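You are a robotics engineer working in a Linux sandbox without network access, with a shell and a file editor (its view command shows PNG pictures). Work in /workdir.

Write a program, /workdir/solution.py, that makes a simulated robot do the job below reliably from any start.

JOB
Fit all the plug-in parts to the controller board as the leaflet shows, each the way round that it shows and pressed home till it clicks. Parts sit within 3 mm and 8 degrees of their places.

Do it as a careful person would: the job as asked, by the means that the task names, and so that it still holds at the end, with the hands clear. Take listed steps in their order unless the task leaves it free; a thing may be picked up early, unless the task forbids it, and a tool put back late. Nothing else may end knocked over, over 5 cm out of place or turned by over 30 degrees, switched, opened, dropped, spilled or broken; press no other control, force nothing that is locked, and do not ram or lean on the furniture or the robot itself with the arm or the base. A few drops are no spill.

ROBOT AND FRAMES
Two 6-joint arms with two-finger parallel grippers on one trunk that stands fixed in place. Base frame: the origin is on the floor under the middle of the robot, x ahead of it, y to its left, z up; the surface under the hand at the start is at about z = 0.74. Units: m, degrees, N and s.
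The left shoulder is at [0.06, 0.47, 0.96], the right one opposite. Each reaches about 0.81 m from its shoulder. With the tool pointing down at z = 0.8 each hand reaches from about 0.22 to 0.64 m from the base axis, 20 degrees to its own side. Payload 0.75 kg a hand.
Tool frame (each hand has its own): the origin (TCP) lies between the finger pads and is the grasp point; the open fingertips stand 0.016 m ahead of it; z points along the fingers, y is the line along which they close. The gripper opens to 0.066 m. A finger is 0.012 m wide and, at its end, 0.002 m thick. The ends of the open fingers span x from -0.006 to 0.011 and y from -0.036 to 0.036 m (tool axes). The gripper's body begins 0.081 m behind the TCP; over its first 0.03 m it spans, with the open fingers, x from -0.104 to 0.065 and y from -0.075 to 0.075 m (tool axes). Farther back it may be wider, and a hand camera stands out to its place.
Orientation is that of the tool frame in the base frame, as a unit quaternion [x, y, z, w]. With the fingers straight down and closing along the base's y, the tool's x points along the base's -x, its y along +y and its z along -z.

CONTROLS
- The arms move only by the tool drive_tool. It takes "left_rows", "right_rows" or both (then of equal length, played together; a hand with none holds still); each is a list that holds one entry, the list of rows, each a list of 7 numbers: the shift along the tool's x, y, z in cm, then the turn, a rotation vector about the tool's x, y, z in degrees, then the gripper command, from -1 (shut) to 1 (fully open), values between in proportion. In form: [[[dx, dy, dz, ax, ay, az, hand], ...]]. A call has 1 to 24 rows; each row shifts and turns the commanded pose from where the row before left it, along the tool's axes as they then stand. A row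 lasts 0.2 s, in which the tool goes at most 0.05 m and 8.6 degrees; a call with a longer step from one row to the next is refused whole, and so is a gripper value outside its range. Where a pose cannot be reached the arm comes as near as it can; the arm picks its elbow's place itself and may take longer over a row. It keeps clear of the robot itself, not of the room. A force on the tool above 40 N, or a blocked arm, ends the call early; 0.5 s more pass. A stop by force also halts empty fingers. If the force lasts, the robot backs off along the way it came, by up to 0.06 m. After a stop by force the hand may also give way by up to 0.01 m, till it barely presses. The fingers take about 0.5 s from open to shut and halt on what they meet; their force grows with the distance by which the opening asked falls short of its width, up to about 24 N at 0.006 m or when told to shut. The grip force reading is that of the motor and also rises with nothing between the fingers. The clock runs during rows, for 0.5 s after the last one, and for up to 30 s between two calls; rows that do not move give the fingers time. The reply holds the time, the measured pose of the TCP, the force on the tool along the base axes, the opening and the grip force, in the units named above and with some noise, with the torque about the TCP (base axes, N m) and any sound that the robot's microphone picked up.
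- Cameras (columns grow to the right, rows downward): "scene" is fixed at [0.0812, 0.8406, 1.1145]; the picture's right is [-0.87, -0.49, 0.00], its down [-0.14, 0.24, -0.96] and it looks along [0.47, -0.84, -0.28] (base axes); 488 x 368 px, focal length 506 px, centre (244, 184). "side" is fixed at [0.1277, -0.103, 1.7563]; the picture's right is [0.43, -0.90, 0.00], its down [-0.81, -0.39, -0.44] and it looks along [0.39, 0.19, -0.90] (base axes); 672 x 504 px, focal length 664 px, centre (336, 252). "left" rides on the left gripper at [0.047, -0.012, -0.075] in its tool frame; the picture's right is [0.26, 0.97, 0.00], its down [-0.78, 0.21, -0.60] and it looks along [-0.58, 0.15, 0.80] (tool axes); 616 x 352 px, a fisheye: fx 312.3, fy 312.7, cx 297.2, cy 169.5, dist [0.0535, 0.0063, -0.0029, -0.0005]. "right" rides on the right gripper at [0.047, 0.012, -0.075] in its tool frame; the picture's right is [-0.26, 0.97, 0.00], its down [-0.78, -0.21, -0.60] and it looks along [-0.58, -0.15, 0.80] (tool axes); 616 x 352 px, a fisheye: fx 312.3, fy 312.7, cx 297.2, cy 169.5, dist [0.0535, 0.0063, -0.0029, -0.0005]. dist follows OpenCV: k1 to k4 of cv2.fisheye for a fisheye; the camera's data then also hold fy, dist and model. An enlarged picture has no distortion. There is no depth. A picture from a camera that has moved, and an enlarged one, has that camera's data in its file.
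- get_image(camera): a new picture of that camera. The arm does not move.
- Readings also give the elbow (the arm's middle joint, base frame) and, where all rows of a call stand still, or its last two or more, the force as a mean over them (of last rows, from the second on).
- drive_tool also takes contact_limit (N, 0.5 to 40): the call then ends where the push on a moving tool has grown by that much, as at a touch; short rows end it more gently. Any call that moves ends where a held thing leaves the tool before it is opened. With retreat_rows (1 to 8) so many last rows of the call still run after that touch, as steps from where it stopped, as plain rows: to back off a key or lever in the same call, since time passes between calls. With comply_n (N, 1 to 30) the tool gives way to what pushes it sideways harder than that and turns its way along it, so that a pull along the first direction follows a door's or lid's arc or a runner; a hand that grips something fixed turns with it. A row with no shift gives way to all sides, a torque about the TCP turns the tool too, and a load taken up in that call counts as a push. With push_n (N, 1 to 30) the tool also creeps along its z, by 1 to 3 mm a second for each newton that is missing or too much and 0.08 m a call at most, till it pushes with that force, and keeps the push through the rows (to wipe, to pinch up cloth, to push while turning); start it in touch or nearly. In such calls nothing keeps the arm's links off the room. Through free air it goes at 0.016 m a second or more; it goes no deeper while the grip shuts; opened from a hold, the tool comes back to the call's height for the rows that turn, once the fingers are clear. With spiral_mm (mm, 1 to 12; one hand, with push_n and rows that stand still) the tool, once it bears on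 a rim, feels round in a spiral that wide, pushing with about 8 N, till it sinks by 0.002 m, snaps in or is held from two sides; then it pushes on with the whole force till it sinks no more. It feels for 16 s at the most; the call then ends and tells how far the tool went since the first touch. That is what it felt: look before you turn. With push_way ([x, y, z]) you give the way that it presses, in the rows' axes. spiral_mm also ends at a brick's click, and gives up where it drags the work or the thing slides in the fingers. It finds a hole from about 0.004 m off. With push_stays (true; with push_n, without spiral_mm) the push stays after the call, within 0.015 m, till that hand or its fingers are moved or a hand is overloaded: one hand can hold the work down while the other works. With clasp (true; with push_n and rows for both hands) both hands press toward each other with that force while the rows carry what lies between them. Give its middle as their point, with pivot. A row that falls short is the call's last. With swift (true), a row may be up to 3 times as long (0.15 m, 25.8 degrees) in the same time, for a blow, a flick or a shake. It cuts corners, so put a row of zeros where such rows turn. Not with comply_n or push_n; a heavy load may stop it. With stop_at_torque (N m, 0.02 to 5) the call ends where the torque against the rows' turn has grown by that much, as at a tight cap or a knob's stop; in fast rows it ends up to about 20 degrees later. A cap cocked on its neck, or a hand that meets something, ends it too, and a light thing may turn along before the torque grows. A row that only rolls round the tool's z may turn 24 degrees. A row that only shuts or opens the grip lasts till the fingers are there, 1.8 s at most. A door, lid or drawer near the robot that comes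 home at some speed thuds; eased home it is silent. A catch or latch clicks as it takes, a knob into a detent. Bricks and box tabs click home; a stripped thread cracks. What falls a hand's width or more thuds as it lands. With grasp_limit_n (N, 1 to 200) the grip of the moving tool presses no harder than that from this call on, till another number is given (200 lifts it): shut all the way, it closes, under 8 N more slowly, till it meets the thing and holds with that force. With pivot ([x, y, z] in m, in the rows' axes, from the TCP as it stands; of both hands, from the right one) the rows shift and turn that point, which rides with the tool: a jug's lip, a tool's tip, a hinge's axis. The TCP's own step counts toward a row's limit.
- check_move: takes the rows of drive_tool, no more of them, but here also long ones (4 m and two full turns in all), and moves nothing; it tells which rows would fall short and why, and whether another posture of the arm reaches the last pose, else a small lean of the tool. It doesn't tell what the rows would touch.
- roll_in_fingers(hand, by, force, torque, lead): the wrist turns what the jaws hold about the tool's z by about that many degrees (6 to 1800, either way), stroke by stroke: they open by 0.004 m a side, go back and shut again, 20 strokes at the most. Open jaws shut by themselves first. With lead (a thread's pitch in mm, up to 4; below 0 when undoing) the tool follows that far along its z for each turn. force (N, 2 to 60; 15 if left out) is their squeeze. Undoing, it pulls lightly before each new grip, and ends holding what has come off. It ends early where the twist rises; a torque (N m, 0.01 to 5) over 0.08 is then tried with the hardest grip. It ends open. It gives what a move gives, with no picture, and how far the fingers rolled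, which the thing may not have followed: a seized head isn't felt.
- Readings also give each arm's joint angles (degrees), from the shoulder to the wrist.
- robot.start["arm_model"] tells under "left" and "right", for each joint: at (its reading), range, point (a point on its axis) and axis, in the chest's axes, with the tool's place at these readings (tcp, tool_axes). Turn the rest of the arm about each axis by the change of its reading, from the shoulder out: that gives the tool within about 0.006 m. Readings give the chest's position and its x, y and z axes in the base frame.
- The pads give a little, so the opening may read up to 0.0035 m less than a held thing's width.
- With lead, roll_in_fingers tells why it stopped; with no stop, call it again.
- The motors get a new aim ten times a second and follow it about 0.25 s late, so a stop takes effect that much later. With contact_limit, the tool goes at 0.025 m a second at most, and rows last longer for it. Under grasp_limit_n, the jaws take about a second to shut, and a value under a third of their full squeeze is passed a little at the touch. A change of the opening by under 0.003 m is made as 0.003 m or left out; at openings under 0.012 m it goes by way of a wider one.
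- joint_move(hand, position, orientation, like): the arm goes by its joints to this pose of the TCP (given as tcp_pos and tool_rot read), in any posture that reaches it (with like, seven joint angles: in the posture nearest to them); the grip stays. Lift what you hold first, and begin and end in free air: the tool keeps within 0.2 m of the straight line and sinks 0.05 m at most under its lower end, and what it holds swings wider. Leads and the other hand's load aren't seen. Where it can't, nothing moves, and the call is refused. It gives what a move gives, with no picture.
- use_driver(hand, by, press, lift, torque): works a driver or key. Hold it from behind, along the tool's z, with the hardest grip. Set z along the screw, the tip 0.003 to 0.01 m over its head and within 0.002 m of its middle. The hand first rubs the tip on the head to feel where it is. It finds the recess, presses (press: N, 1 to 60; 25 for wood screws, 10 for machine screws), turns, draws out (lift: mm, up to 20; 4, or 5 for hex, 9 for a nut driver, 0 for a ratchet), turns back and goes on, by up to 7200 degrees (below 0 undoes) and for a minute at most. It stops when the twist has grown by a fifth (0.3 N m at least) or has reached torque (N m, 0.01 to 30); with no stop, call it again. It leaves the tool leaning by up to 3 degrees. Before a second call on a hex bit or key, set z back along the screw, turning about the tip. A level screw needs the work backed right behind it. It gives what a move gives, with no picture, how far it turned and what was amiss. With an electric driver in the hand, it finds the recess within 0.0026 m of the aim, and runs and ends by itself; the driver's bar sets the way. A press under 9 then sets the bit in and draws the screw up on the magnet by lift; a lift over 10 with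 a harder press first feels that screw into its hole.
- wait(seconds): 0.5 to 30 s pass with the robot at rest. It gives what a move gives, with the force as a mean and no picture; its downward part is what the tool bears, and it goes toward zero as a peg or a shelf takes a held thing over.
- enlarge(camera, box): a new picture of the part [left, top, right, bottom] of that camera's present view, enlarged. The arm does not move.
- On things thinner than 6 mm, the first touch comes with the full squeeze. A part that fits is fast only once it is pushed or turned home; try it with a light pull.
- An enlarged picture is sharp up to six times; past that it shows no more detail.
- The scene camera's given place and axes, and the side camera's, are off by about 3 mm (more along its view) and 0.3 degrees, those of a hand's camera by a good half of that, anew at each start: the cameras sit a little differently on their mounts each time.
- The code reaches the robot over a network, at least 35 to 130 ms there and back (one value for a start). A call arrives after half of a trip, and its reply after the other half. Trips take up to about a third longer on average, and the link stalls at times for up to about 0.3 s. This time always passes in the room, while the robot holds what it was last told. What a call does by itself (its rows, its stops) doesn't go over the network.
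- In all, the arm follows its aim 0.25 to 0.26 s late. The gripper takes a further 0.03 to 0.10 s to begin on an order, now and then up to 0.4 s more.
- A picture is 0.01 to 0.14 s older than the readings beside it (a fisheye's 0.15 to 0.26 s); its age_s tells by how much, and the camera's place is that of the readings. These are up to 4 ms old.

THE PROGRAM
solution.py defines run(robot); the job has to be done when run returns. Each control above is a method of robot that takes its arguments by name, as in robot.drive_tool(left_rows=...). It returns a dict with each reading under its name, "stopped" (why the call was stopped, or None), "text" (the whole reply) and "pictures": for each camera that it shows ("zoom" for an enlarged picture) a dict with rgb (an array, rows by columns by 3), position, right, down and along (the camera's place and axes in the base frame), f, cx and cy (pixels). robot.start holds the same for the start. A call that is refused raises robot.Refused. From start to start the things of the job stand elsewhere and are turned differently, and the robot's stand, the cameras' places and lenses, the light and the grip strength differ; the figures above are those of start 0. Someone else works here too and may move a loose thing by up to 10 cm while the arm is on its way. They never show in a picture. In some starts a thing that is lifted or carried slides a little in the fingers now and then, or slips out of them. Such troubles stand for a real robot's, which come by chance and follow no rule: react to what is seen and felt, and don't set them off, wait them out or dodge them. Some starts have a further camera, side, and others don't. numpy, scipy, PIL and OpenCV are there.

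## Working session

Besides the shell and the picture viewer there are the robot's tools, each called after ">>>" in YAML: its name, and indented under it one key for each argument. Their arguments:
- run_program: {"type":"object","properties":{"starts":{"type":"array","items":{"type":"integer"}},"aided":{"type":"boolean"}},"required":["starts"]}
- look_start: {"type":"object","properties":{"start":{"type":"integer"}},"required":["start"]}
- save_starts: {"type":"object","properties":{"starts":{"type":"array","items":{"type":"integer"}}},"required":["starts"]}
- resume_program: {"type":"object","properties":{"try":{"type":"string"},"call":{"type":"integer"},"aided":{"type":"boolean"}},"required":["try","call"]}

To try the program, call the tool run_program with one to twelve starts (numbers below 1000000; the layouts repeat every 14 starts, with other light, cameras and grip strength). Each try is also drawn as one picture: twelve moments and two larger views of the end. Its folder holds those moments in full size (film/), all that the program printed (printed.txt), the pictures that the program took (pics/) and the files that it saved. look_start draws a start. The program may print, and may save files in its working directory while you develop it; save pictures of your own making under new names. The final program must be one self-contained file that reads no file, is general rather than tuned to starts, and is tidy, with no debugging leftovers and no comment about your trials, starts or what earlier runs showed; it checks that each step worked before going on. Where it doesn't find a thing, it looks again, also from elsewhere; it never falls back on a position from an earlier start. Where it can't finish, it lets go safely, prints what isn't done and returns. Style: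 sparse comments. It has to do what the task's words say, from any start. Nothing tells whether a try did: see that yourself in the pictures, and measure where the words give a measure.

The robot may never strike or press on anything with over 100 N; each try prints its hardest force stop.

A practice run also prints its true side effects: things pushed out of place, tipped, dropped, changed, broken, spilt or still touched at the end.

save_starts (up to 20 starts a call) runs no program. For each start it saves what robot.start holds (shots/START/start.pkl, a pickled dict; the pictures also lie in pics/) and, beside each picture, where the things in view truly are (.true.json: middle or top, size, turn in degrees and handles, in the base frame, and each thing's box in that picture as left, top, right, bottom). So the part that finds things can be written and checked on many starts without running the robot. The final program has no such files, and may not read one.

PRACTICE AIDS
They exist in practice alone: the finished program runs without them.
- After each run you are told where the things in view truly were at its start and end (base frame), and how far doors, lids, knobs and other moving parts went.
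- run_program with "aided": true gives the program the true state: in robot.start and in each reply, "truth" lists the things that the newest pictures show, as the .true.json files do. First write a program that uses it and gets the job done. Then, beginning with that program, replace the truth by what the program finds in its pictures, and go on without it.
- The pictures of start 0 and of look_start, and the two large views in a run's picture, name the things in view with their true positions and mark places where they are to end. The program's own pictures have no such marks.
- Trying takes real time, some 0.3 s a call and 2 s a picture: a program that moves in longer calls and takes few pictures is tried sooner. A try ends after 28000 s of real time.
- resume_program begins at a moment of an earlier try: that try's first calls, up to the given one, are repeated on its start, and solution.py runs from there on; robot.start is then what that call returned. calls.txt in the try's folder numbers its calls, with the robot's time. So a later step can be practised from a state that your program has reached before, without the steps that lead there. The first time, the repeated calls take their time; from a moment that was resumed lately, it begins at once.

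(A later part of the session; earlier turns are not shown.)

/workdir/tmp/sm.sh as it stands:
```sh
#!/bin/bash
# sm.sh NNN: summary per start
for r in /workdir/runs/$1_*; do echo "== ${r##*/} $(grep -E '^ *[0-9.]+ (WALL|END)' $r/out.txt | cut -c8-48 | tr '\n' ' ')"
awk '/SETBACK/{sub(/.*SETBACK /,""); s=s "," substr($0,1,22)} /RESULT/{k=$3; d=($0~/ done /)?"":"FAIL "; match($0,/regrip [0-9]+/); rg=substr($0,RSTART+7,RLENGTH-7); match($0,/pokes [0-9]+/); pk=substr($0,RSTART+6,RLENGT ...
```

>>> run_program:
  starts: [308,310,311,313,316,318,320,321,326,333]

```text
start 308: the program ran to its end; ended at 2824 s after 1618 calls; force stops 0; side effects: none; picture: runs/033_start308/film.png
truly, at the start (base frame, m): controller board middle [0.559, 0.03, 0.772], turned -90.0 degrees; red driver module middle [0.631, 0.382, 0.759], turned 159.0 degrees; heat sink middle [0.547, 0.268, 0.76], turned 129.0 degrees; green terminal plug middle [0.445, 0.16, 0.758], turned -56.0 degrees; purple driver module middle [0.617, 0.273, 0.759], turned 42.0 degrees; heat sink middle [0.673, 0.327, 0.76], turned 122.0 degrees; green terminal plug middle [0.424, 0.044, 0.758], turned 131.0 degrees; blue driver module middle [0.513, 0.221, 0.759], turned -23.0 degrees; heat sink middle [0.611, 0.216, 0.76], turned 135.0 degrees; green terminal plug middle [0.442, 0.112, 0.758], turned 76.0 degrees; yellow driver module middle [0.673, 0.24, 0.759], turned 44.0 degrees; heat sink middle [0.643, 0.169, 0.76], turned -150.0 degrees; green terminal plug middle [0.428, 0.276, 0.758], turned -90.0 degrees; teal processor module middle [0.614, -0.166, 0.759], turned 124.0 degrees; white regulator module middle [0.646, -0.303, 0.761], turned -125.0 degrees; orange relay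 middle [0.509, -0.191, 0.76], turned 132.0 degrees
truly, at the end (base frame, m): controller board middle [0.54, 0.037, 0.772], turned -93.0 degrees; red driver module middle [0.55, 0.117, 0.784], turned -93.0 degrees; heat sink middle [0.548, 0.117, 0.797], turned 88.0 degrees; green terminal plug middle [0.593, 0.035, 0.788], turned 87.0 degrees; purple driver module middle [0.548, 0.077, 0.784], turned -93.0 degrees; heat sink middle [0.546, 0.077, 0.797], turned 88.0 degrees; green terminal plug middle [0.591, -0.005, 0.788], turned 87.0 degrees; blue driver module middle [0.546, 0.037, 0.784], turned -93.0 degrees; heat sink middle [0.542, -0.003, 0.797], turned 86.0 degrees; green terminal plug middle [0.595, 0.075, 0.788], turned 87.0 degrees; yellow driver module middle [0.544, -0.003, 0.784], turned -94.0 degrees; heat sink middle [0.544, 0.037, 0.797], turned -94.0 degrees; green terminal plug middle [0.597, 0.115, 0.788], turned 87.0 degrees; teal processor module middle [0.5, 0.106, 0.784], turned -92.0 degrees; white regulator module middle [0.497, 0.041, 0.786], turned -93.0 degrees; orange relay middle [0.493, -0.045, 0.793], turned -93.0 degrees

start 310: the program ran to its end; ended at 2475 s after 1321 calls; force stops 0; side effects: none; picture: runs/033_start310/film.png
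truly, at the start (base frame, m): controller board middle [0.559, 0.03, 0.772], turned -90.0 degrees; red driver module middle [0.536, 0.391, 0.759], turned 33.0 degrees; heat sink middle [0.701, 0.425, 0.748], turned 73.0 degrees; green terminal plug middle [0.484, 0.172, 0.758], turned -130.0 degrees; purple driver module middle [0.573, 0.339, 0.759], turned -144.0 degrees; heat sink middle [0.683, 0.356, 0.76], turned 47.0 degrees; green terminal plug middle [0.421, 0.046, 0.758], turned -1.0 degrees; blue driver module middle [0.632, 0.245, 0.759], turned -90.0 degrees; heat sink middle [0.509, 0.253, 0.76], turned -48.0 degrees; green terminal plug middle [0.422, 0.371, 0.758], turned 154.0 degrees; yellow driver module middle [0.68, 0.097, 0.759], turned -88.0 degrees; heat sink middle [0.653, 0.209, 0.76], turned -132.0 degrees; green terminal plug middle [0.426, 0.111, 0.758], turned -74.0 degrees; teal processor module middle [0.617, -0.141, 0.759], turned 60.0 degrees; white regulator module middle [0.594, -0.243, 0.761], turned -59.0 degrees; orange relay middle [0.68, -0.132, 0.76], turned 105.0 degrees
truly, at the end (base frame, m): controller board middle [0.541, 0.04, 0.772], turned -91.0 degrees; red driver module middle [0.548, 0.12, 0.784], turned -90.0 degrees; heat sink middle [0.545, 0.0, 0.797], turned 89.0 degrees; green terminal plug middle [0.595, 0.08, 0.788], turned 90.0 degrees; purple driver module middle [0.548, 0.08, 0.784], turned -91.0 degrees; heat sink middle [0.546, 0.081, 0.797], turned 88.0 degrees; green terminal plug middle [0.594, 0.0, 0.788], turned 90.0 degrees; blue driver module middle [0.547, 0.04, 0.784], turned -90.0 degrees; heat sink middle [0.545, 0.04, 0.797], turned -91.0 degrees; green terminal plug middle [0.594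, 0.04, 0.788], turned 89.0 degrees; yellow driver module middle [0.547, 0.0, 0.784], turned -91.0 degrees; heat sink middle [0.546, 0.12, 0.797], turned -91.0 degrees; green terminal plug middle [0.595, 0.12, 0.788], turned 90.0 degrees; teal processor module middle [0.499, 0.107, 0.784], turned -90.0 degrees; white regulator module middle [0.499, 0.043, 0.786], turned -91.0 degrees; orange relay middle [0.498, -0.044, 0.793], turned 90.0 degrees

start 311: the program ran to its end; ended at 2931 s after 1535 calls; force stops 0; side effects: none; picture: runs/033_start311/film.png
truly, at the start (base frame, m): controller board middle [0.559, 0.03, 0.772], turned -90.0 degrees; red driver module middle [0.574, 0.295, 0.759], turned 77.0 degrees; heat sink middle [0.574, 0.399, 0.76], turned -180.0 degrees; green terminal plug middle [0.453, 0.348, 0.758], turned 111.0 degrees; purple driver module middle [0.645, 0.444, 0.747], turned -70.0 degrees; heat sink middle [0.672, 0.351, 0.76], turned 96.0 degrees; green terminal plug middle [0.453, 0.392, 0.758], turned -176.0 degrees; blue driver module middle [0.663, 0.246, 0.759], turned -100.0 degrees; heat sink middle [0.541, 0.169, 0.76], turned 106.0 degrees; green terminal plug middle [0.432, 0.298, 0.758], turned -155.0 degrees; yellow driver module middle [0.549, 0.227, 0.759], turned -100.0 degrees; heat sink middle [0.671, 0.21, 0.76], turned 127.0 degrees; green terminal plug middle [0.43, 0.149, 0.758], turned -105.0 degrees; teal processor module middle [0.638, -0.133, 0.759], turned -163.0 degrees; white regulator module middle [0.512, -0.23, 0.761], turned 83.0 degrees; orange relay middle [0.511, -0.153, 0.76], turned 129.0 degrees
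truly, at the end (base frame, m): controller board middle [0.549, 0.032, 0.772], turned -91.0 degrees; red driver module middle [0.557, 0.112, 0.784], turned -91.0 degrees; heat sink middle [0.555, 0.113, 0.797], turned -93.0 degrees; green terminal plug middle [0.603, 0.071, 0.788], turned 88.0 degrees; purple driver module middle [0.182, 0.022, 0.754], turned 38.0 degrees; heat sink middle [0.553, 0.031, 0.797], turned 88.0 degrees; green terminal plug middle [0.604, 0.111, 0.788], turned 89.0 degrees; blue driver module middle [0.555, 0.032, 0.784], turned -92.0 degrees; heat sink middle [0.553, -0.008, 0.797], turned 89.0 degrees; green terminal plug middle [0.602, 0.031, 0.788], turned 89.0 degrees; yellow driver module middle [0.555, -0.008, 0.784], turned -92.0 degrees; heat sink middle [0.669, 0.21, 0.76], turned 127.0 degrees; green terminal plug middle [0.601, -0.009, 0.788], turned -91.0 degrees; teal processor module middle [0.508, 0.1, 0.784], turned -91.0 degrees; white regulator module middle [0.507, 0.035, 0.786], turned -91.0 degrees; orange relay middle [0.504, -0.051, 0.793], turned -92.0 degrees
Not done: purple driver (dev: not found)
Not done: heat sink (not begun)

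start 313: the program ran to its end; ended at 2407 s after 1342 calls; force stops 0; side effects: none; picture: runs/033_start313/film.png
truly, at the start (base frame, m): controller board middle [0.522, 0.015, 0.772], turned 18.0 degrees; red driver module middle [0.635, 0.303, 0.759], turned 133.0 degrees; heat sink middle [0.561, 0.414, 0.747], turned -174.0 degrees; green terminal plug middle [0.431, 0.16, 0.758], turned 122.0 degrees; purple driver module middle [0.533, 0.307, 0.759], turned 165.0 degrees; heat sink middle [0.572, 0.275, 0.76], turned -54.0 degrees; green terminal plug middle [0.477, 0.374, 0.758], turned -8.0 degrees; blue driver module middle [0.669, 0.208, 0.759], turned -5.0 degrees; heat sink middle [0.601, 0.164, 0.76], turned -84.0 degrees; green terminal plug middle [0.424, 0.339, 0.758], turned -106.0 degrees; yellow driver module middle [0.555, 0.181, 0.759], turned -110.0 degrees; heat sink middle [0.511, 0.192, 0.76], turned 19.0 degrees; green terminal plug middle [0.431, 0.198, 0.758], turned 145.0 degrees; teal processor module middle [0.671, -0.141, 0.759], turned -39.0 degrees; white regulator module middle [0.551, -0.268, 0.761], turned 70.0 degrees; orange relay middle [0.554, -0.178, 0.76], turned 92.0 degrees
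truly, at the end (base frame, m): controller board middle [0.499, 0.035, 0.772], turned 21.0 degrees; red driver module middle [0.422, 0.012, 0.784], turned 21.0 degrees; heat sink middle [0.498, 0.039, 0.797], turned 21.0 degrees; green terminal plug middle [0.48, 0.085, 0.788], turned 21.0 degrees; purple driver module middle [0.46, 0.026, 0.784], turned 21.0 degrees; heat sink middle [0.423, 0.01, 0.797], turned -159.0 degrees; green terminal plug middle [0.405, 0.056, 0.788], turned 21.0 degrees; blue driver module middle [0.497, 0.041, 0.784], turned 21.0 degrees; heat sink middle [0.46, 0.024, 0.797], turned -159.0 degrees; green terminal plug middle [0.424, 0.339, 0.758], turned -106.0 degrees; yellow driver module middle [0.534, 0.055, 0.784], turned 21.0 degrees; heat sink middle [0.535, 0.054, 0.797], turned 21.0 degrees; green terminal plug middle [0.443, 0.07, 0.788], turned 22.0 degrees; teal processor module middle [0.452, -0.029, 0.785], turned 21.0 degrees; white regulator module middle [0.513, -0.006, 0.786], turned 21.0 degrees; orange relay middle [0.593, 0.025, 0.793], turned -158.0 degrees
Not done: plug (the fingers did not get to it)

start 316: the program ran to its end; ended at 2314 s after 1281 calls; force stops 0; side effects: none; picture: runs/033_start316/film.png
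truly, at the start (base frame, m): controller board middle [0.537, 0.021, 0.772], turned 133.0 degrees; red driver module middle [0.732, 0.369, 0.747], turned -10.0 degrees; heat sink middle [0.602, 0.295, 0.76], turned -86.0 degrees; green terminal plug middle [0.436, 0.315, 0.758], turned -56.0 degrees; purple driver module middle [0.706, 0.283, 0.751], turned -5.0 degrees; heat sink middle [0.603, 0.379, 0.76], turned -92.0 degrees; green terminal plug middle [0.393, 0.399, 0.746], turned -141.0 degrees; blue driver module middle [0.632, 0.245, 0.759], turned -90.0 degrees; heat sink middle [0.531, 0.247, 0.76], turned -6.0 degrees; green terminal plug middle [0.423, 0.208, 0.758], turned 123.0 degrees; yellow driver module middle [0.707, 0.218, 0.747], turned -26.0 degrees; heat sink middle [0.513, 0.215, 0.76], turned 1.0 degrees; green terminal plug middle [0.459, 0.389, 0.758], turned 169.0 degrees; teal processor module middle [0.649, -0.163, 0.759], turned -61.0 degrees; white regulator module middle [0.596, -0.227, 0.761], turned 136.0 degrees; orange relay middle [0.554, -0.157, 0.76], turned 6.0 degrees
truly, at the end (base frame, m): controller board middle [0.508, 0.044, 0.772], turned 134.0 degrees; red driver module middle [0.559, -0.018, 0.785], turned 134.0 degrees; heat sink middle [0.477, 0.07, 0.797], turned -45.0 degrees; green terminal plug middle [0.442, 0.036, 0.788], turned -46.0 degrees; purple driver module middle [0.531, 0.011, 0.784], turned 134.0 degrees; heat sink middle [0.505, 0.041, 0.797], turned -46.0 degrees; green terminal plug middle [0.498, -0.022, 0.788], turned -46.0 degrees; blue driver module middle [0.504, 0.04, 0.784], turned 135.0 degrees; heat sink middle [0.561, -0.016, 0.798], turned -45.0 degrees; green terminal plug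 middle [0.525, -0.051, 0.788], turned -47.0 degrees; yellow driver module middle [0.476, 0.069, 0.784], turned 134.0 degrees; heat sink middle [0.533, 0.012, 0.797], turned -46.0 degrees; green terminal plug middle [0.47, 0.007, 0.788], turned -47.0 degrees; teal processor module middle [0.585, 0.026, 0.784], turned 134.0 degrees; white regulator module middle [0.54, 0.072, 0.786], turned 134.0 degrees; orange relay middle [0.48, 0.134, 0.793], turned 134.0 degrees

start 318: the program ran to its end; ended at 2890 s after 1573 calls; force stops 0; side effects: none; picture: runs/033_start318/film.png
truly, at the start (base frame, m): controller board middle [0.559, 0.03, 0.772], turned -90.0 degrees; red driver module middle [0.677, 0.281, 0.759], turned 168.0 degrees; heat sink middle [0.627, 0.288, 0.76], turned -77.0 degrees; green terminal plug middle [0.452, 0.076, 0.758], turned -51.0 degrees; purple driver module middle [0.633, 0.348, 0.759], turned 100.0 degrees; heat sink middle [0.587, 0.385, 0.76], turned -73.0 degrees; green terminal plug middle [0.462, 0.172, 0.758], turned -177.0 degrees; blue driver module middle [0.632, 0.245, 0.759], turned -90.0 degrees; heat sink middle [0.586, 0.191, 0.76], turned 78.0 degrees; green terminal plug middle [0.423, 0.001, 0.758], turned -126.0 degrees; yellow driver module middle [0.668, 0.193, 0.759], turned -18.0 degrees; heat sink middle [0.509, 0.199, 0.76], turned -61.0 degrees; green terminal plug middle [0.453, 0.263, 0.758], turned 148.0 degrees; teal processor module middle [0.531, -0.124, 0.759], turned -170.0 degrees; white regulator module middle [0.585, -0.236, 0.761], turned 59.0 degrees; orange relay middle [0.684, 0.109, 0.76], turned 145.0 degrees
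truly, at the end (base frame, m): controller board middle [0.539, 0.039, 0.772], turned -94.0 degrees; red driver module middle [0.55, 0.118, 0.784], turned -93.0 degrees; heat sink middle [0.548, 0.118, 0.797], turned -93.0 degrees; green terminal plug middle [0.592, 0.036, 0.788], turned -94.0 degrees; purple driver module middle [0.547, 0.078, 0.784], turned -93.0 degrees; heat sink middle [0.545, 0.079, 0.797], turned -93.0 degrees; green terminal plug middle [0.597, 0.115, 0.788], turned 86.0 degrees; blue driver module middle [0.545, 0.038, 0.784], turned -94.0 degrees; heat sink middle [0.54, -0.001, 0.797], turned 87.0 degrees; green terminal plug middle [0.589, -0.004, 0.788], turned 86.0 degrees; yellow driver module middle [0.542, -0.001, 0.784], turned -94.0 degrees; heat sink middle [0.543, 0.039, 0.797], turned -95.0 degrees; green terminal plug middle [0.594, 0.075, 0.788], turned 86.0 degrees; teal processor module middle [0.5, 0.108, 0.785], turned -93.0 degrees; white regulator module middle [0.496, 0.044, 0.786], turned -94.0 degrees; orange relay middle [0.491, -0.042, 0.793], turned 86.0 degrees

start 320: the program ran to its end; ended at 3320 s after 1793 calls; force stops 0; side effects: none; picture: runs/033_start320/film.png
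truly, at the start (base frame, m): controller board middle [0.55, -0.009, 0.772], turned 173.0 degrees; red driver module middle [0.708, 0.265, 0.747], turned -51.0 degrees; heat sink middle [0.52, 0.299, 0.76], turned 27.0 degrees; green terminal plug middle [0.446, 0.301, 0.758], turned -97.0 degrees; purple driver module middle [0.527, 0.361, 0.759], turned -22.0 degrees; heat sink middle [0.602, 0.286, 0.76], turned 84.0 degrees; green terminal plug middle [0.265, 0.347, 0.746], turned 0.0 degrees; blue driver module middle [0.515, 0.122, 0.759], turned -16.0 degrees; heat sink middle [0.579, 0.229, 0.76], turned -101.0 degrees; green terminal plug middle [0.441, 0.116, 0.758], turned 106.0 degrees; yellow driver module middle [0.589, 0.141, 0.759], turned 167.0 degrees; heat sink middle [0.528, 0.186, 0.76], turned 105.0 degrees; green terminal plug middle [0.45, 0.154, 0.758], turned 165.0 degrees; teal processor module middle [0.52, -0.162, 0.759], turned 29.0 degrees; white regulator module middle [0.723, -0.269, 0.749], turned -160.0 degrees; orange relay middle [0.58, -0.172, 0.76], turned -177.0 degrees
truly, at the end (base frame, m): controller board middle [0.523, -0.029, 0.772], turned 179.0 degrees; red driver module middle [0.603, -0.036, 0.784], turned 179.0 degrees; heat sink middle [0.483, -0.032, 0.797], turned 0.0 degrees; green terminal plug middle [0.602, -0.084, 0.788], turned -2.0 degrees; purple driver module middle [0.563, -0.035, 0.784], turned 178.0 degrees; heat sink middle [0.523, -0.033, 0.797], turned -1.0 degrees; green terminal plug middle [0.482, -0.081, 0.788], turned -1.0 degrees; blue driver module middle [0.523, -0.035, 0.784], turned 179.0 degrees; heat sink middle [0.563, -0.033, 0.797], turned 179.0 degrees; green terminal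 plug middle [0.562, -0.083, 0.788], turned -1.0 degrees; yellow driver module middle [0.483, -0.034, 0.784], turned 178.0 degrees; heat sink middle [0.603, -0.034, 0.797], turned -178.0 degrees; green terminal plug middle [0.522, -0.082, 0.788], turned -1.0 degrees; teal processor module middle [0.592, 0.013, 0.79], turned 178.0 degrees; white regulator module middle [0.526, 0.014, 0.786], turned 179.0 degrees; orange relay middle [0.44, 0.016, 0.793], turned -1.0 degrees
Not done: processor (the fingers did not get to it)

start 321: the program ran to its end; ended at 2701 s after 1659 calls; force stops 0; side effects: none; picture: runs/033_start321/film.png
truly, at the start (base frame, m): controller board middle [0.559, 0.03, 0.772], turned -90.0 degrees; red driver module middle [0.533, 0.394, 0.759], turned 131.0 degrees; heat sink middle [0.573, 0.313, 0.76], turned -24.0 degrees; green terminal plug middle [0.447, 0.145, 0.758], turned 106.0 degrees; purple driver module middle [0.686, 0.402, 0.754], turned -38.0 degrees; heat sink middle [0.605, 0.389, 0.76], turned -137.0 degrees; green terminal plug middle [0.424, 0.079, 0.758], turned 144.0 degrees; blue driver module middle [0.678, 0.16, 0.759], turned 140.0 degrees; heat sink middle [0.54, 0.232, 0.76], turned 145.0 degrees; green terminal plug middle [0.382, -0.024, 0.75], turned -107.0 degrees; yellow driver module middle [0.668, 0.074, 0.759], turned 94.0 degrees; heat sink middle [0.601, 0.174, 0.76], turned -75.0 degrees; green terminal plug middle [0.44, 0.239, 0.758], turned -117.0 degrees; teal processor module middle [0.51, -0.116, 0.759], turned -10.0 degrees; white regulator module middle [0.588, -0.296, 0.761], turned -77.0 degrees; orange relay middle [0.688, -0.179, 0.76], turned -88.0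 degrees
truly, at the end (base frame, m): controller board middle [0.559, 0.03, 0.772], turned -90.0 degrees; red driver module middle [0.533, 0.394, 0.759], turned 131.0 degrees; heat sink middle [0.573, 0.313, 0.76], turned -24.0 degrees; green terminal plug middle [0.447, 0.145, 0.758], turned 106.0 degrees; purple driver module middle [0.686, 0.403, 0.753], turned -38.0 degrees; heat sink middle [0.605, 0.389, 0.76], turned -137.0 degrees; green terminal plug middle [0.424, 0.079, 0.758], turned 144.0 degrees; blue driver module middle [0.678, 0.16, 0.759], turned 140.0 degrees; heat sink middle [0.54, 0.232, 0.76], turned 145.0 degrees; green terminal plug middle [0.612, 0.11, 0.788], turned -90.0 degrees; yellow driver module middle [0.668, 0.074, 0.759], turned 94.0 degrees; heat sink middle [0.601, 0.174, 0.76], turned -75.0 degrees; green terminal plug middle [0.44, 0.239, 0.758], turned -117.0 degrees; teal processor module middle [0.516, 0.097, 0.784], turned -90.0 degrees; white regulator module middle [0.516, 0.032, 0.786], turned -90.0 degrees; orange relay middle [0.516, -0.054, 0.793], turned 91.0 degrees
Not done: red driver (dev: not found)
Not done: purple driver (dev: not found)
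Not done: blue driver (dev: not found)
Not done: yellow driver (dev: not found)
Not done: heat sink (not begun)
Not done: heat sink (not begun)
Not done: heat sink (not begun)
Not done: heat sink (not begun)
Not done: plug (dev: not found)
Not done: plug (dev: not found)
Not done: plug (dev: not found)

start 326: the program ran to its end; ended at 2910 s after 1612 calls; force stops 1, the hardest at 40 N; side effects: none; picture: runs/033_start326/film.png
truly, at the start (base frame, m): controller board middle [0.576, 0.007, 0.772], turned -176.0 degrees; red driver module middle [0.64, 0.38, 0.759], turned 158.0 degrees; heat sink middle [0.594, 0.297, 0.76], turned 157.0 degrees; green terminal plug middle [0.448, 0.317, 0.758], turned 68.0 degrees; purple driver module middle [0.52, 0.34, 0.759], turned -111.0 degrees; heat sink middle [0.546, 0.255, 0.76], turned -127.0 degrees; green terminal plug middle [0.438, 0.147, 0.758], turned 21.0 degrees; blue driver module middle [0.637, 0.22, 0.759], turned 26.0 degrees; heat sink middle [0.515, 0.232, 0.76], turned 167.0 degrees; green terminal plug middle [0.482, 0.18, 0.758], turned 71.0 degrees; yellow driver module middle [0.674, 0.149, 0.759], turned -16.0 degrees; heat sink middle [0.613, 0.174, 0.76], turned -108.0 degrees; green terminal plug middle [0.437, -0.122, 0.758], turned -148.0 degrees; teal processor module middle [0.605, -0.141, 0.759], turned 18.0 degrees; white regulator module middle [0.52, -0.26, 0.761], turned 121.0 degrees; orange relay middle [0.526, -0.131, 0.76], turned 158.0 degrees
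truly, at the end (base frame, m): controller board middle [0.551, 0.03, 0.772], turned -174.0 degrees; red driver module middle [0.702, -0.051, 0.747], turned 17.0 degrees; heat sink middle [0.511, 0.022, 0.797], turned 6.0 degrees; green terminal plug middle [0.556, -0.023, 0.788], turned 6.0 degrees; purple driver module middle [0.591, 0.028, 0.784], turned -173.0 degrees; heat sink middle [0.546, 0.255, 0.76], turned -127.0 degrees; green terminal plug middle [0.636, -0.014, 0.788], turned 6.0 degrees; blue driver module middle [0.551, 0.024, 0.784], turned -173.0 degrees; heat sink middle [0.591, 0.03, 0.797], turned -173.0 degrees; green terminal plug middle [0.596, -0.018, 0.788], turned 6.0 degrees; yellow driver module middle [0.511, 0.02, 0.784], turned -173.0 degrees; heat sink middle [0.551, 0.026, 0.797], turned -173.0 degrees; green terminal plug middle [0.516, -0.027, 0.788], turned -174.0 degrees; teal processor module middle [0.612, 0.08, 0.785], turned -174.0 degrees; white regulator module middle [0.548, 0.073, 0.786], turned -175.0 degrees; orange relay middle [0.462, 0.064, 0.793], turned 5.0 degrees
Not done: red driver (no way to take it)
Not done: heat sink (not begun)

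start 333: the program ran to its end; ended at 3858 s after 2129 calls; force stops 0; side effects: none; picture: runs/033_start333/film.png
truly, at the start (base frame, m): controller board middle [0.577, 0.017, 0.772], turned 3.0 degrees; red driver module middle [0.727, 0.352, 0.747], turned -16.0 degrees; heat sink middle [0.693, 0.409, 0.748], turned -93.0 degrees; green terminal plug middle [0.491, 0.256, 0.758], turned -160.0 degrees; purple driver module middle [0.575, 0.396, 0.759], turned 28.0 degrees; heat sink middle [0.507, 0.306, 0.76], turned -167.0 degrees; green terminal plug middle [0.393, 0.388, 0.746], turned 0.0 degrees; blue driver module middle [0.59, 0.205, 0.759], turned -87.0 degrees; heat sink middle [0.515, 0.21, 0.76], turned 54.0 degrees; green terminal plug middle [0.495, 0.157, 0.758], turned 111.0 degrees; yellow driver module middle [0.607, 0.16, 0.759], turned 171.0 degrees; heat sink middle [0.669, 0.166, 0.76], turned -151.0 degrees; green terminal plug middle [0.432, 0.004, 0.758], turned 11.0 degrees; teal processor module middle [0.675, -0.169, 0.759], turned -81.0 degrees; white regulator module middle [0.54, -0.27, 0.761], turned -104.0 degrees; orange relay middle [0.615, -0.09, 0.76], turned 169.0 degrees
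truly, at the end (base frame, m): controller board middle [0.545, 0.005, 0.772], turned 2.0 degrees; red driver module middle [0.793, 0.29, 0.747], turned -12.0 degrees; heat sink middle [0.693, 0.409, 0.748], turned -93.0 degrees; green terminal plug middle [0.582, 0.06, 0.788], turned 3.0 degrees; purple driver module middle [0.504, 0.009, 0.784], turned 2.0 degrees; heat sink middle [0.584, 0.011, 0.797], turned -179.0 degrees; green terminal plug middle [0.542, 0.058, 0.788], turned -178.0 degrees; blue driver module middle [0.544, 0.011, 0.784], turned 2.0 degrees; heat sink middle [0.504, 0.007, 0.797], turned -179.0 degrees; green terminal plug middle [0.462, 0.054, 0.788], turned 3.0 degrees; yellow driver module middle [0.584, 0.013, 0.784], turned 2.0 degrees; heat sink middle [0.544, 0.009, 0.797], turned -176.0 degrees; green terminal plug middle [0.502, 0.056, 0.788], turned -179.0 degrees; teal processor module middle [0.48, -0.041, 0.785], turned 2.0 degrees; white regulator module middle [0.544, -0.038, 0.786], turned 3.0 degrees; orange relay middle [0.63, -0.034, 0.793], turned -176.0 degrees
Not done: red driver (dev: not found)
Not done: heat sink (not begun)
Not done: blue fuse (the other hand did not get to it)
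```

```bash
cd /workdir
tmp/sm.sh 033 | cut -c1-210
```

```text
== 033_start308 END cpu 265.97 MB 300 WALL 4789 {'joint_move': (3, 3), 'drive_t 
0:159p1 1:78 
  2@887 186s r0 p1,the fingers did not ge
3:229r1p1 4:72 5:80 6:83 7:236 8:145r1 9:74 10:210r1p1 11:179p1 
  12@2372 172s r0 p0,the other hand did not
13:92 14:80 15:71 16:126p1 17:74 
== 033_start310 END cpu 237.00 MB 287 WALL 4551 {'joint_move': (2, 3), 'drive_t 
0:70 1:82 2:73 3:83 4:84 
  5@780 168s r0 p0,the fingers did not ge
6:76 7:240 8:158r1 9:87 10:204r1p1 11:95 12:137 13:78 14:75 15:237p1 16:211r1p1 17:84 
== 033_start311 END cpu 280.97 MB 296 WALL 5824 {'joint_move': (4, 5), 'drive_t 
0:77 
  1@971 FAIL nc 446s r0 p0,the right arm was stop,FELL331.4-2.2,dev: not found
2:147p1 3:93 4:117 6:86 7:78 8:217r1p1 9:84 10:115p1 11:216r1p1 12:183r1 13:85 14:77 15:83 16:294r2p1 17:73 
== 033_start313 END cpu 236.26 MB 296 WALL 4610 {'joint_move': (5, 4), 'drive_t 
0:80 1:70 2:85 3:68 4:101 5:81 6:183r1 7:108 8:82 9:71 
  10@1289 152s r0 p0,the other hand did not
11:205p1 
  12@1680 186s r0 p0,the right arm was stop,FELL359.1-102.4
13:117p1 14:110p1 15:118p1 
  16@2315 FAIL nc 287s r0 p0,the fingers did not ge,the fingers did not ge,the fingers did not ge,the fingers did not ge,the fingers did not ge,the fingers did not ge
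17:85 
== 033_start316 END cpu 228.74 MB 288 WALL 3530 {'joint_move': (4, 4), 'drive_t 
0:155p1 1:127 2:76 
  3@766 200s r0 p0,the right arm was stop
4:102 
  5@986 117s r0 p0,the fingers did not ge
6:69 7:74 8:185r1p1 9:76 10:106 
  11@1652 154s r0 p0,the other hand did not
12:75 13:139r1 14:134r1 15:113 16:71 17:124 
== 033_start318 END cpu 287.59 MB 296 WALL 4492 {'joint_move': (5, 5), 'drive_t 
0:176r1p1 1:154r1 2:114p1 
  3@1213 340s r0 p0,the left arm was stopp,the other hand did not,the other hand did not
4:75 5:108 6:110p1 7:84 8:143r1 9:158r1 10:107 11:135p1 12:128 13:86 14:71 
  15@2621 199s r1 p0,the fingers did not ge
16:149p1 17:114p1 
== 033_start320 END cpu 371.82 MB 296 WALL 4849 {'joint_move': (4, 4), 'drive_t 
0:154 1:469r1 2:141r1 3:86 4:142p1 5:118p1 6:79 7:96 
  8@2124 FAIL nc 543s r2 p0,the fingers did not ge,!!leftthud,the left arm was stopp,FELL373.1-29.2,the fingers did not ge
9:145 10:148 11:127 
  12@2738 192s r0 p0,the fingers did not ge
13:142r1 14:114 15:135r1 16:106 17:77 
== 033_start321 END cpu 307.99 MB 299 WALL 3085 {'joint_move': (2, 3), 'drive_t 
  0@561 FAIL nc 332s r0 p0,something lies in the ,something lies in the ,dev: not found
  1@760 FAIL nc 198s r0 p0,dev: not found
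  2@1014 FAIL nc 254s r0 p0,dev: not found
  3@1344 FAIL nc 329s r0 p0,no way to take it,dev: not found
8:139r1 9:116 10:117p1 11:153p1 12:90 13:118 
  14@2262 FAIL nc 183s r0 p0,dev: not found
  15@2497 FAIL nc 234s r0 p0,dev: not found
  16@2633 FAIL nc 136s r0 p0,dev: not found
17:64 
== 033_start326 END cpu 361.70 MB 291 WALL 5006 {'joint_move': (7, 6), 'drive_t 
  0@610 FAIL nc 409s r1 p0,the left arm was stopp,the left arm was stopp,no way to take it
  1@960 349s r1 p0,the fingers did not cl,the left arm was stopp,the left arm was stopp,FELL350.6-3.0
  2@1154 193s r1 p0,the fingers did not ge
3:136r1 5:113 6:88 7:72 8:242r1 9:170r1 10:153 11:125 
  12@2473 218s r0 p0,the fingers did not ge,the other hand did not
13:103 14:116 15:80 16:70 17:62 
== 033_start333 END cpu 433.84 MB 303 WALL 5688 {'joint_move': (5, 5), 'drive_t 
  0@926 FAIL nc 466s r0 p0,the right arm was stop,the right arm was stop,dev: not found
1:87 2:109p1 3:190r1p1 5:135 6:80 
  7@1965 435s r2 p1,no straight way for th
8:90 9:87 10:153p1 
  11@3142 FAIL nc 846s r5 p0,the other hand did not
12:170r1 13:134 14:74 15:176r1 16:70 17:82 
```

```bash
cd /workdir && ls && wc -l src/*.py
```

```text
__pycache__
dev.py
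exp
lint.py
mk.sh
mks.sh
mont.py
pics
runs
shots
solution.py
src
start0
sub.py
tmp
   304 src/arm.py
   166 src/base.py
    75 src/hand.py
   520 src/job.py
   104 src/models.py
   315 src/plan.py
   192 src/search.py
   180 src/table.py
   292 src/vision.py
   345 src/work.py
  2493 total
```

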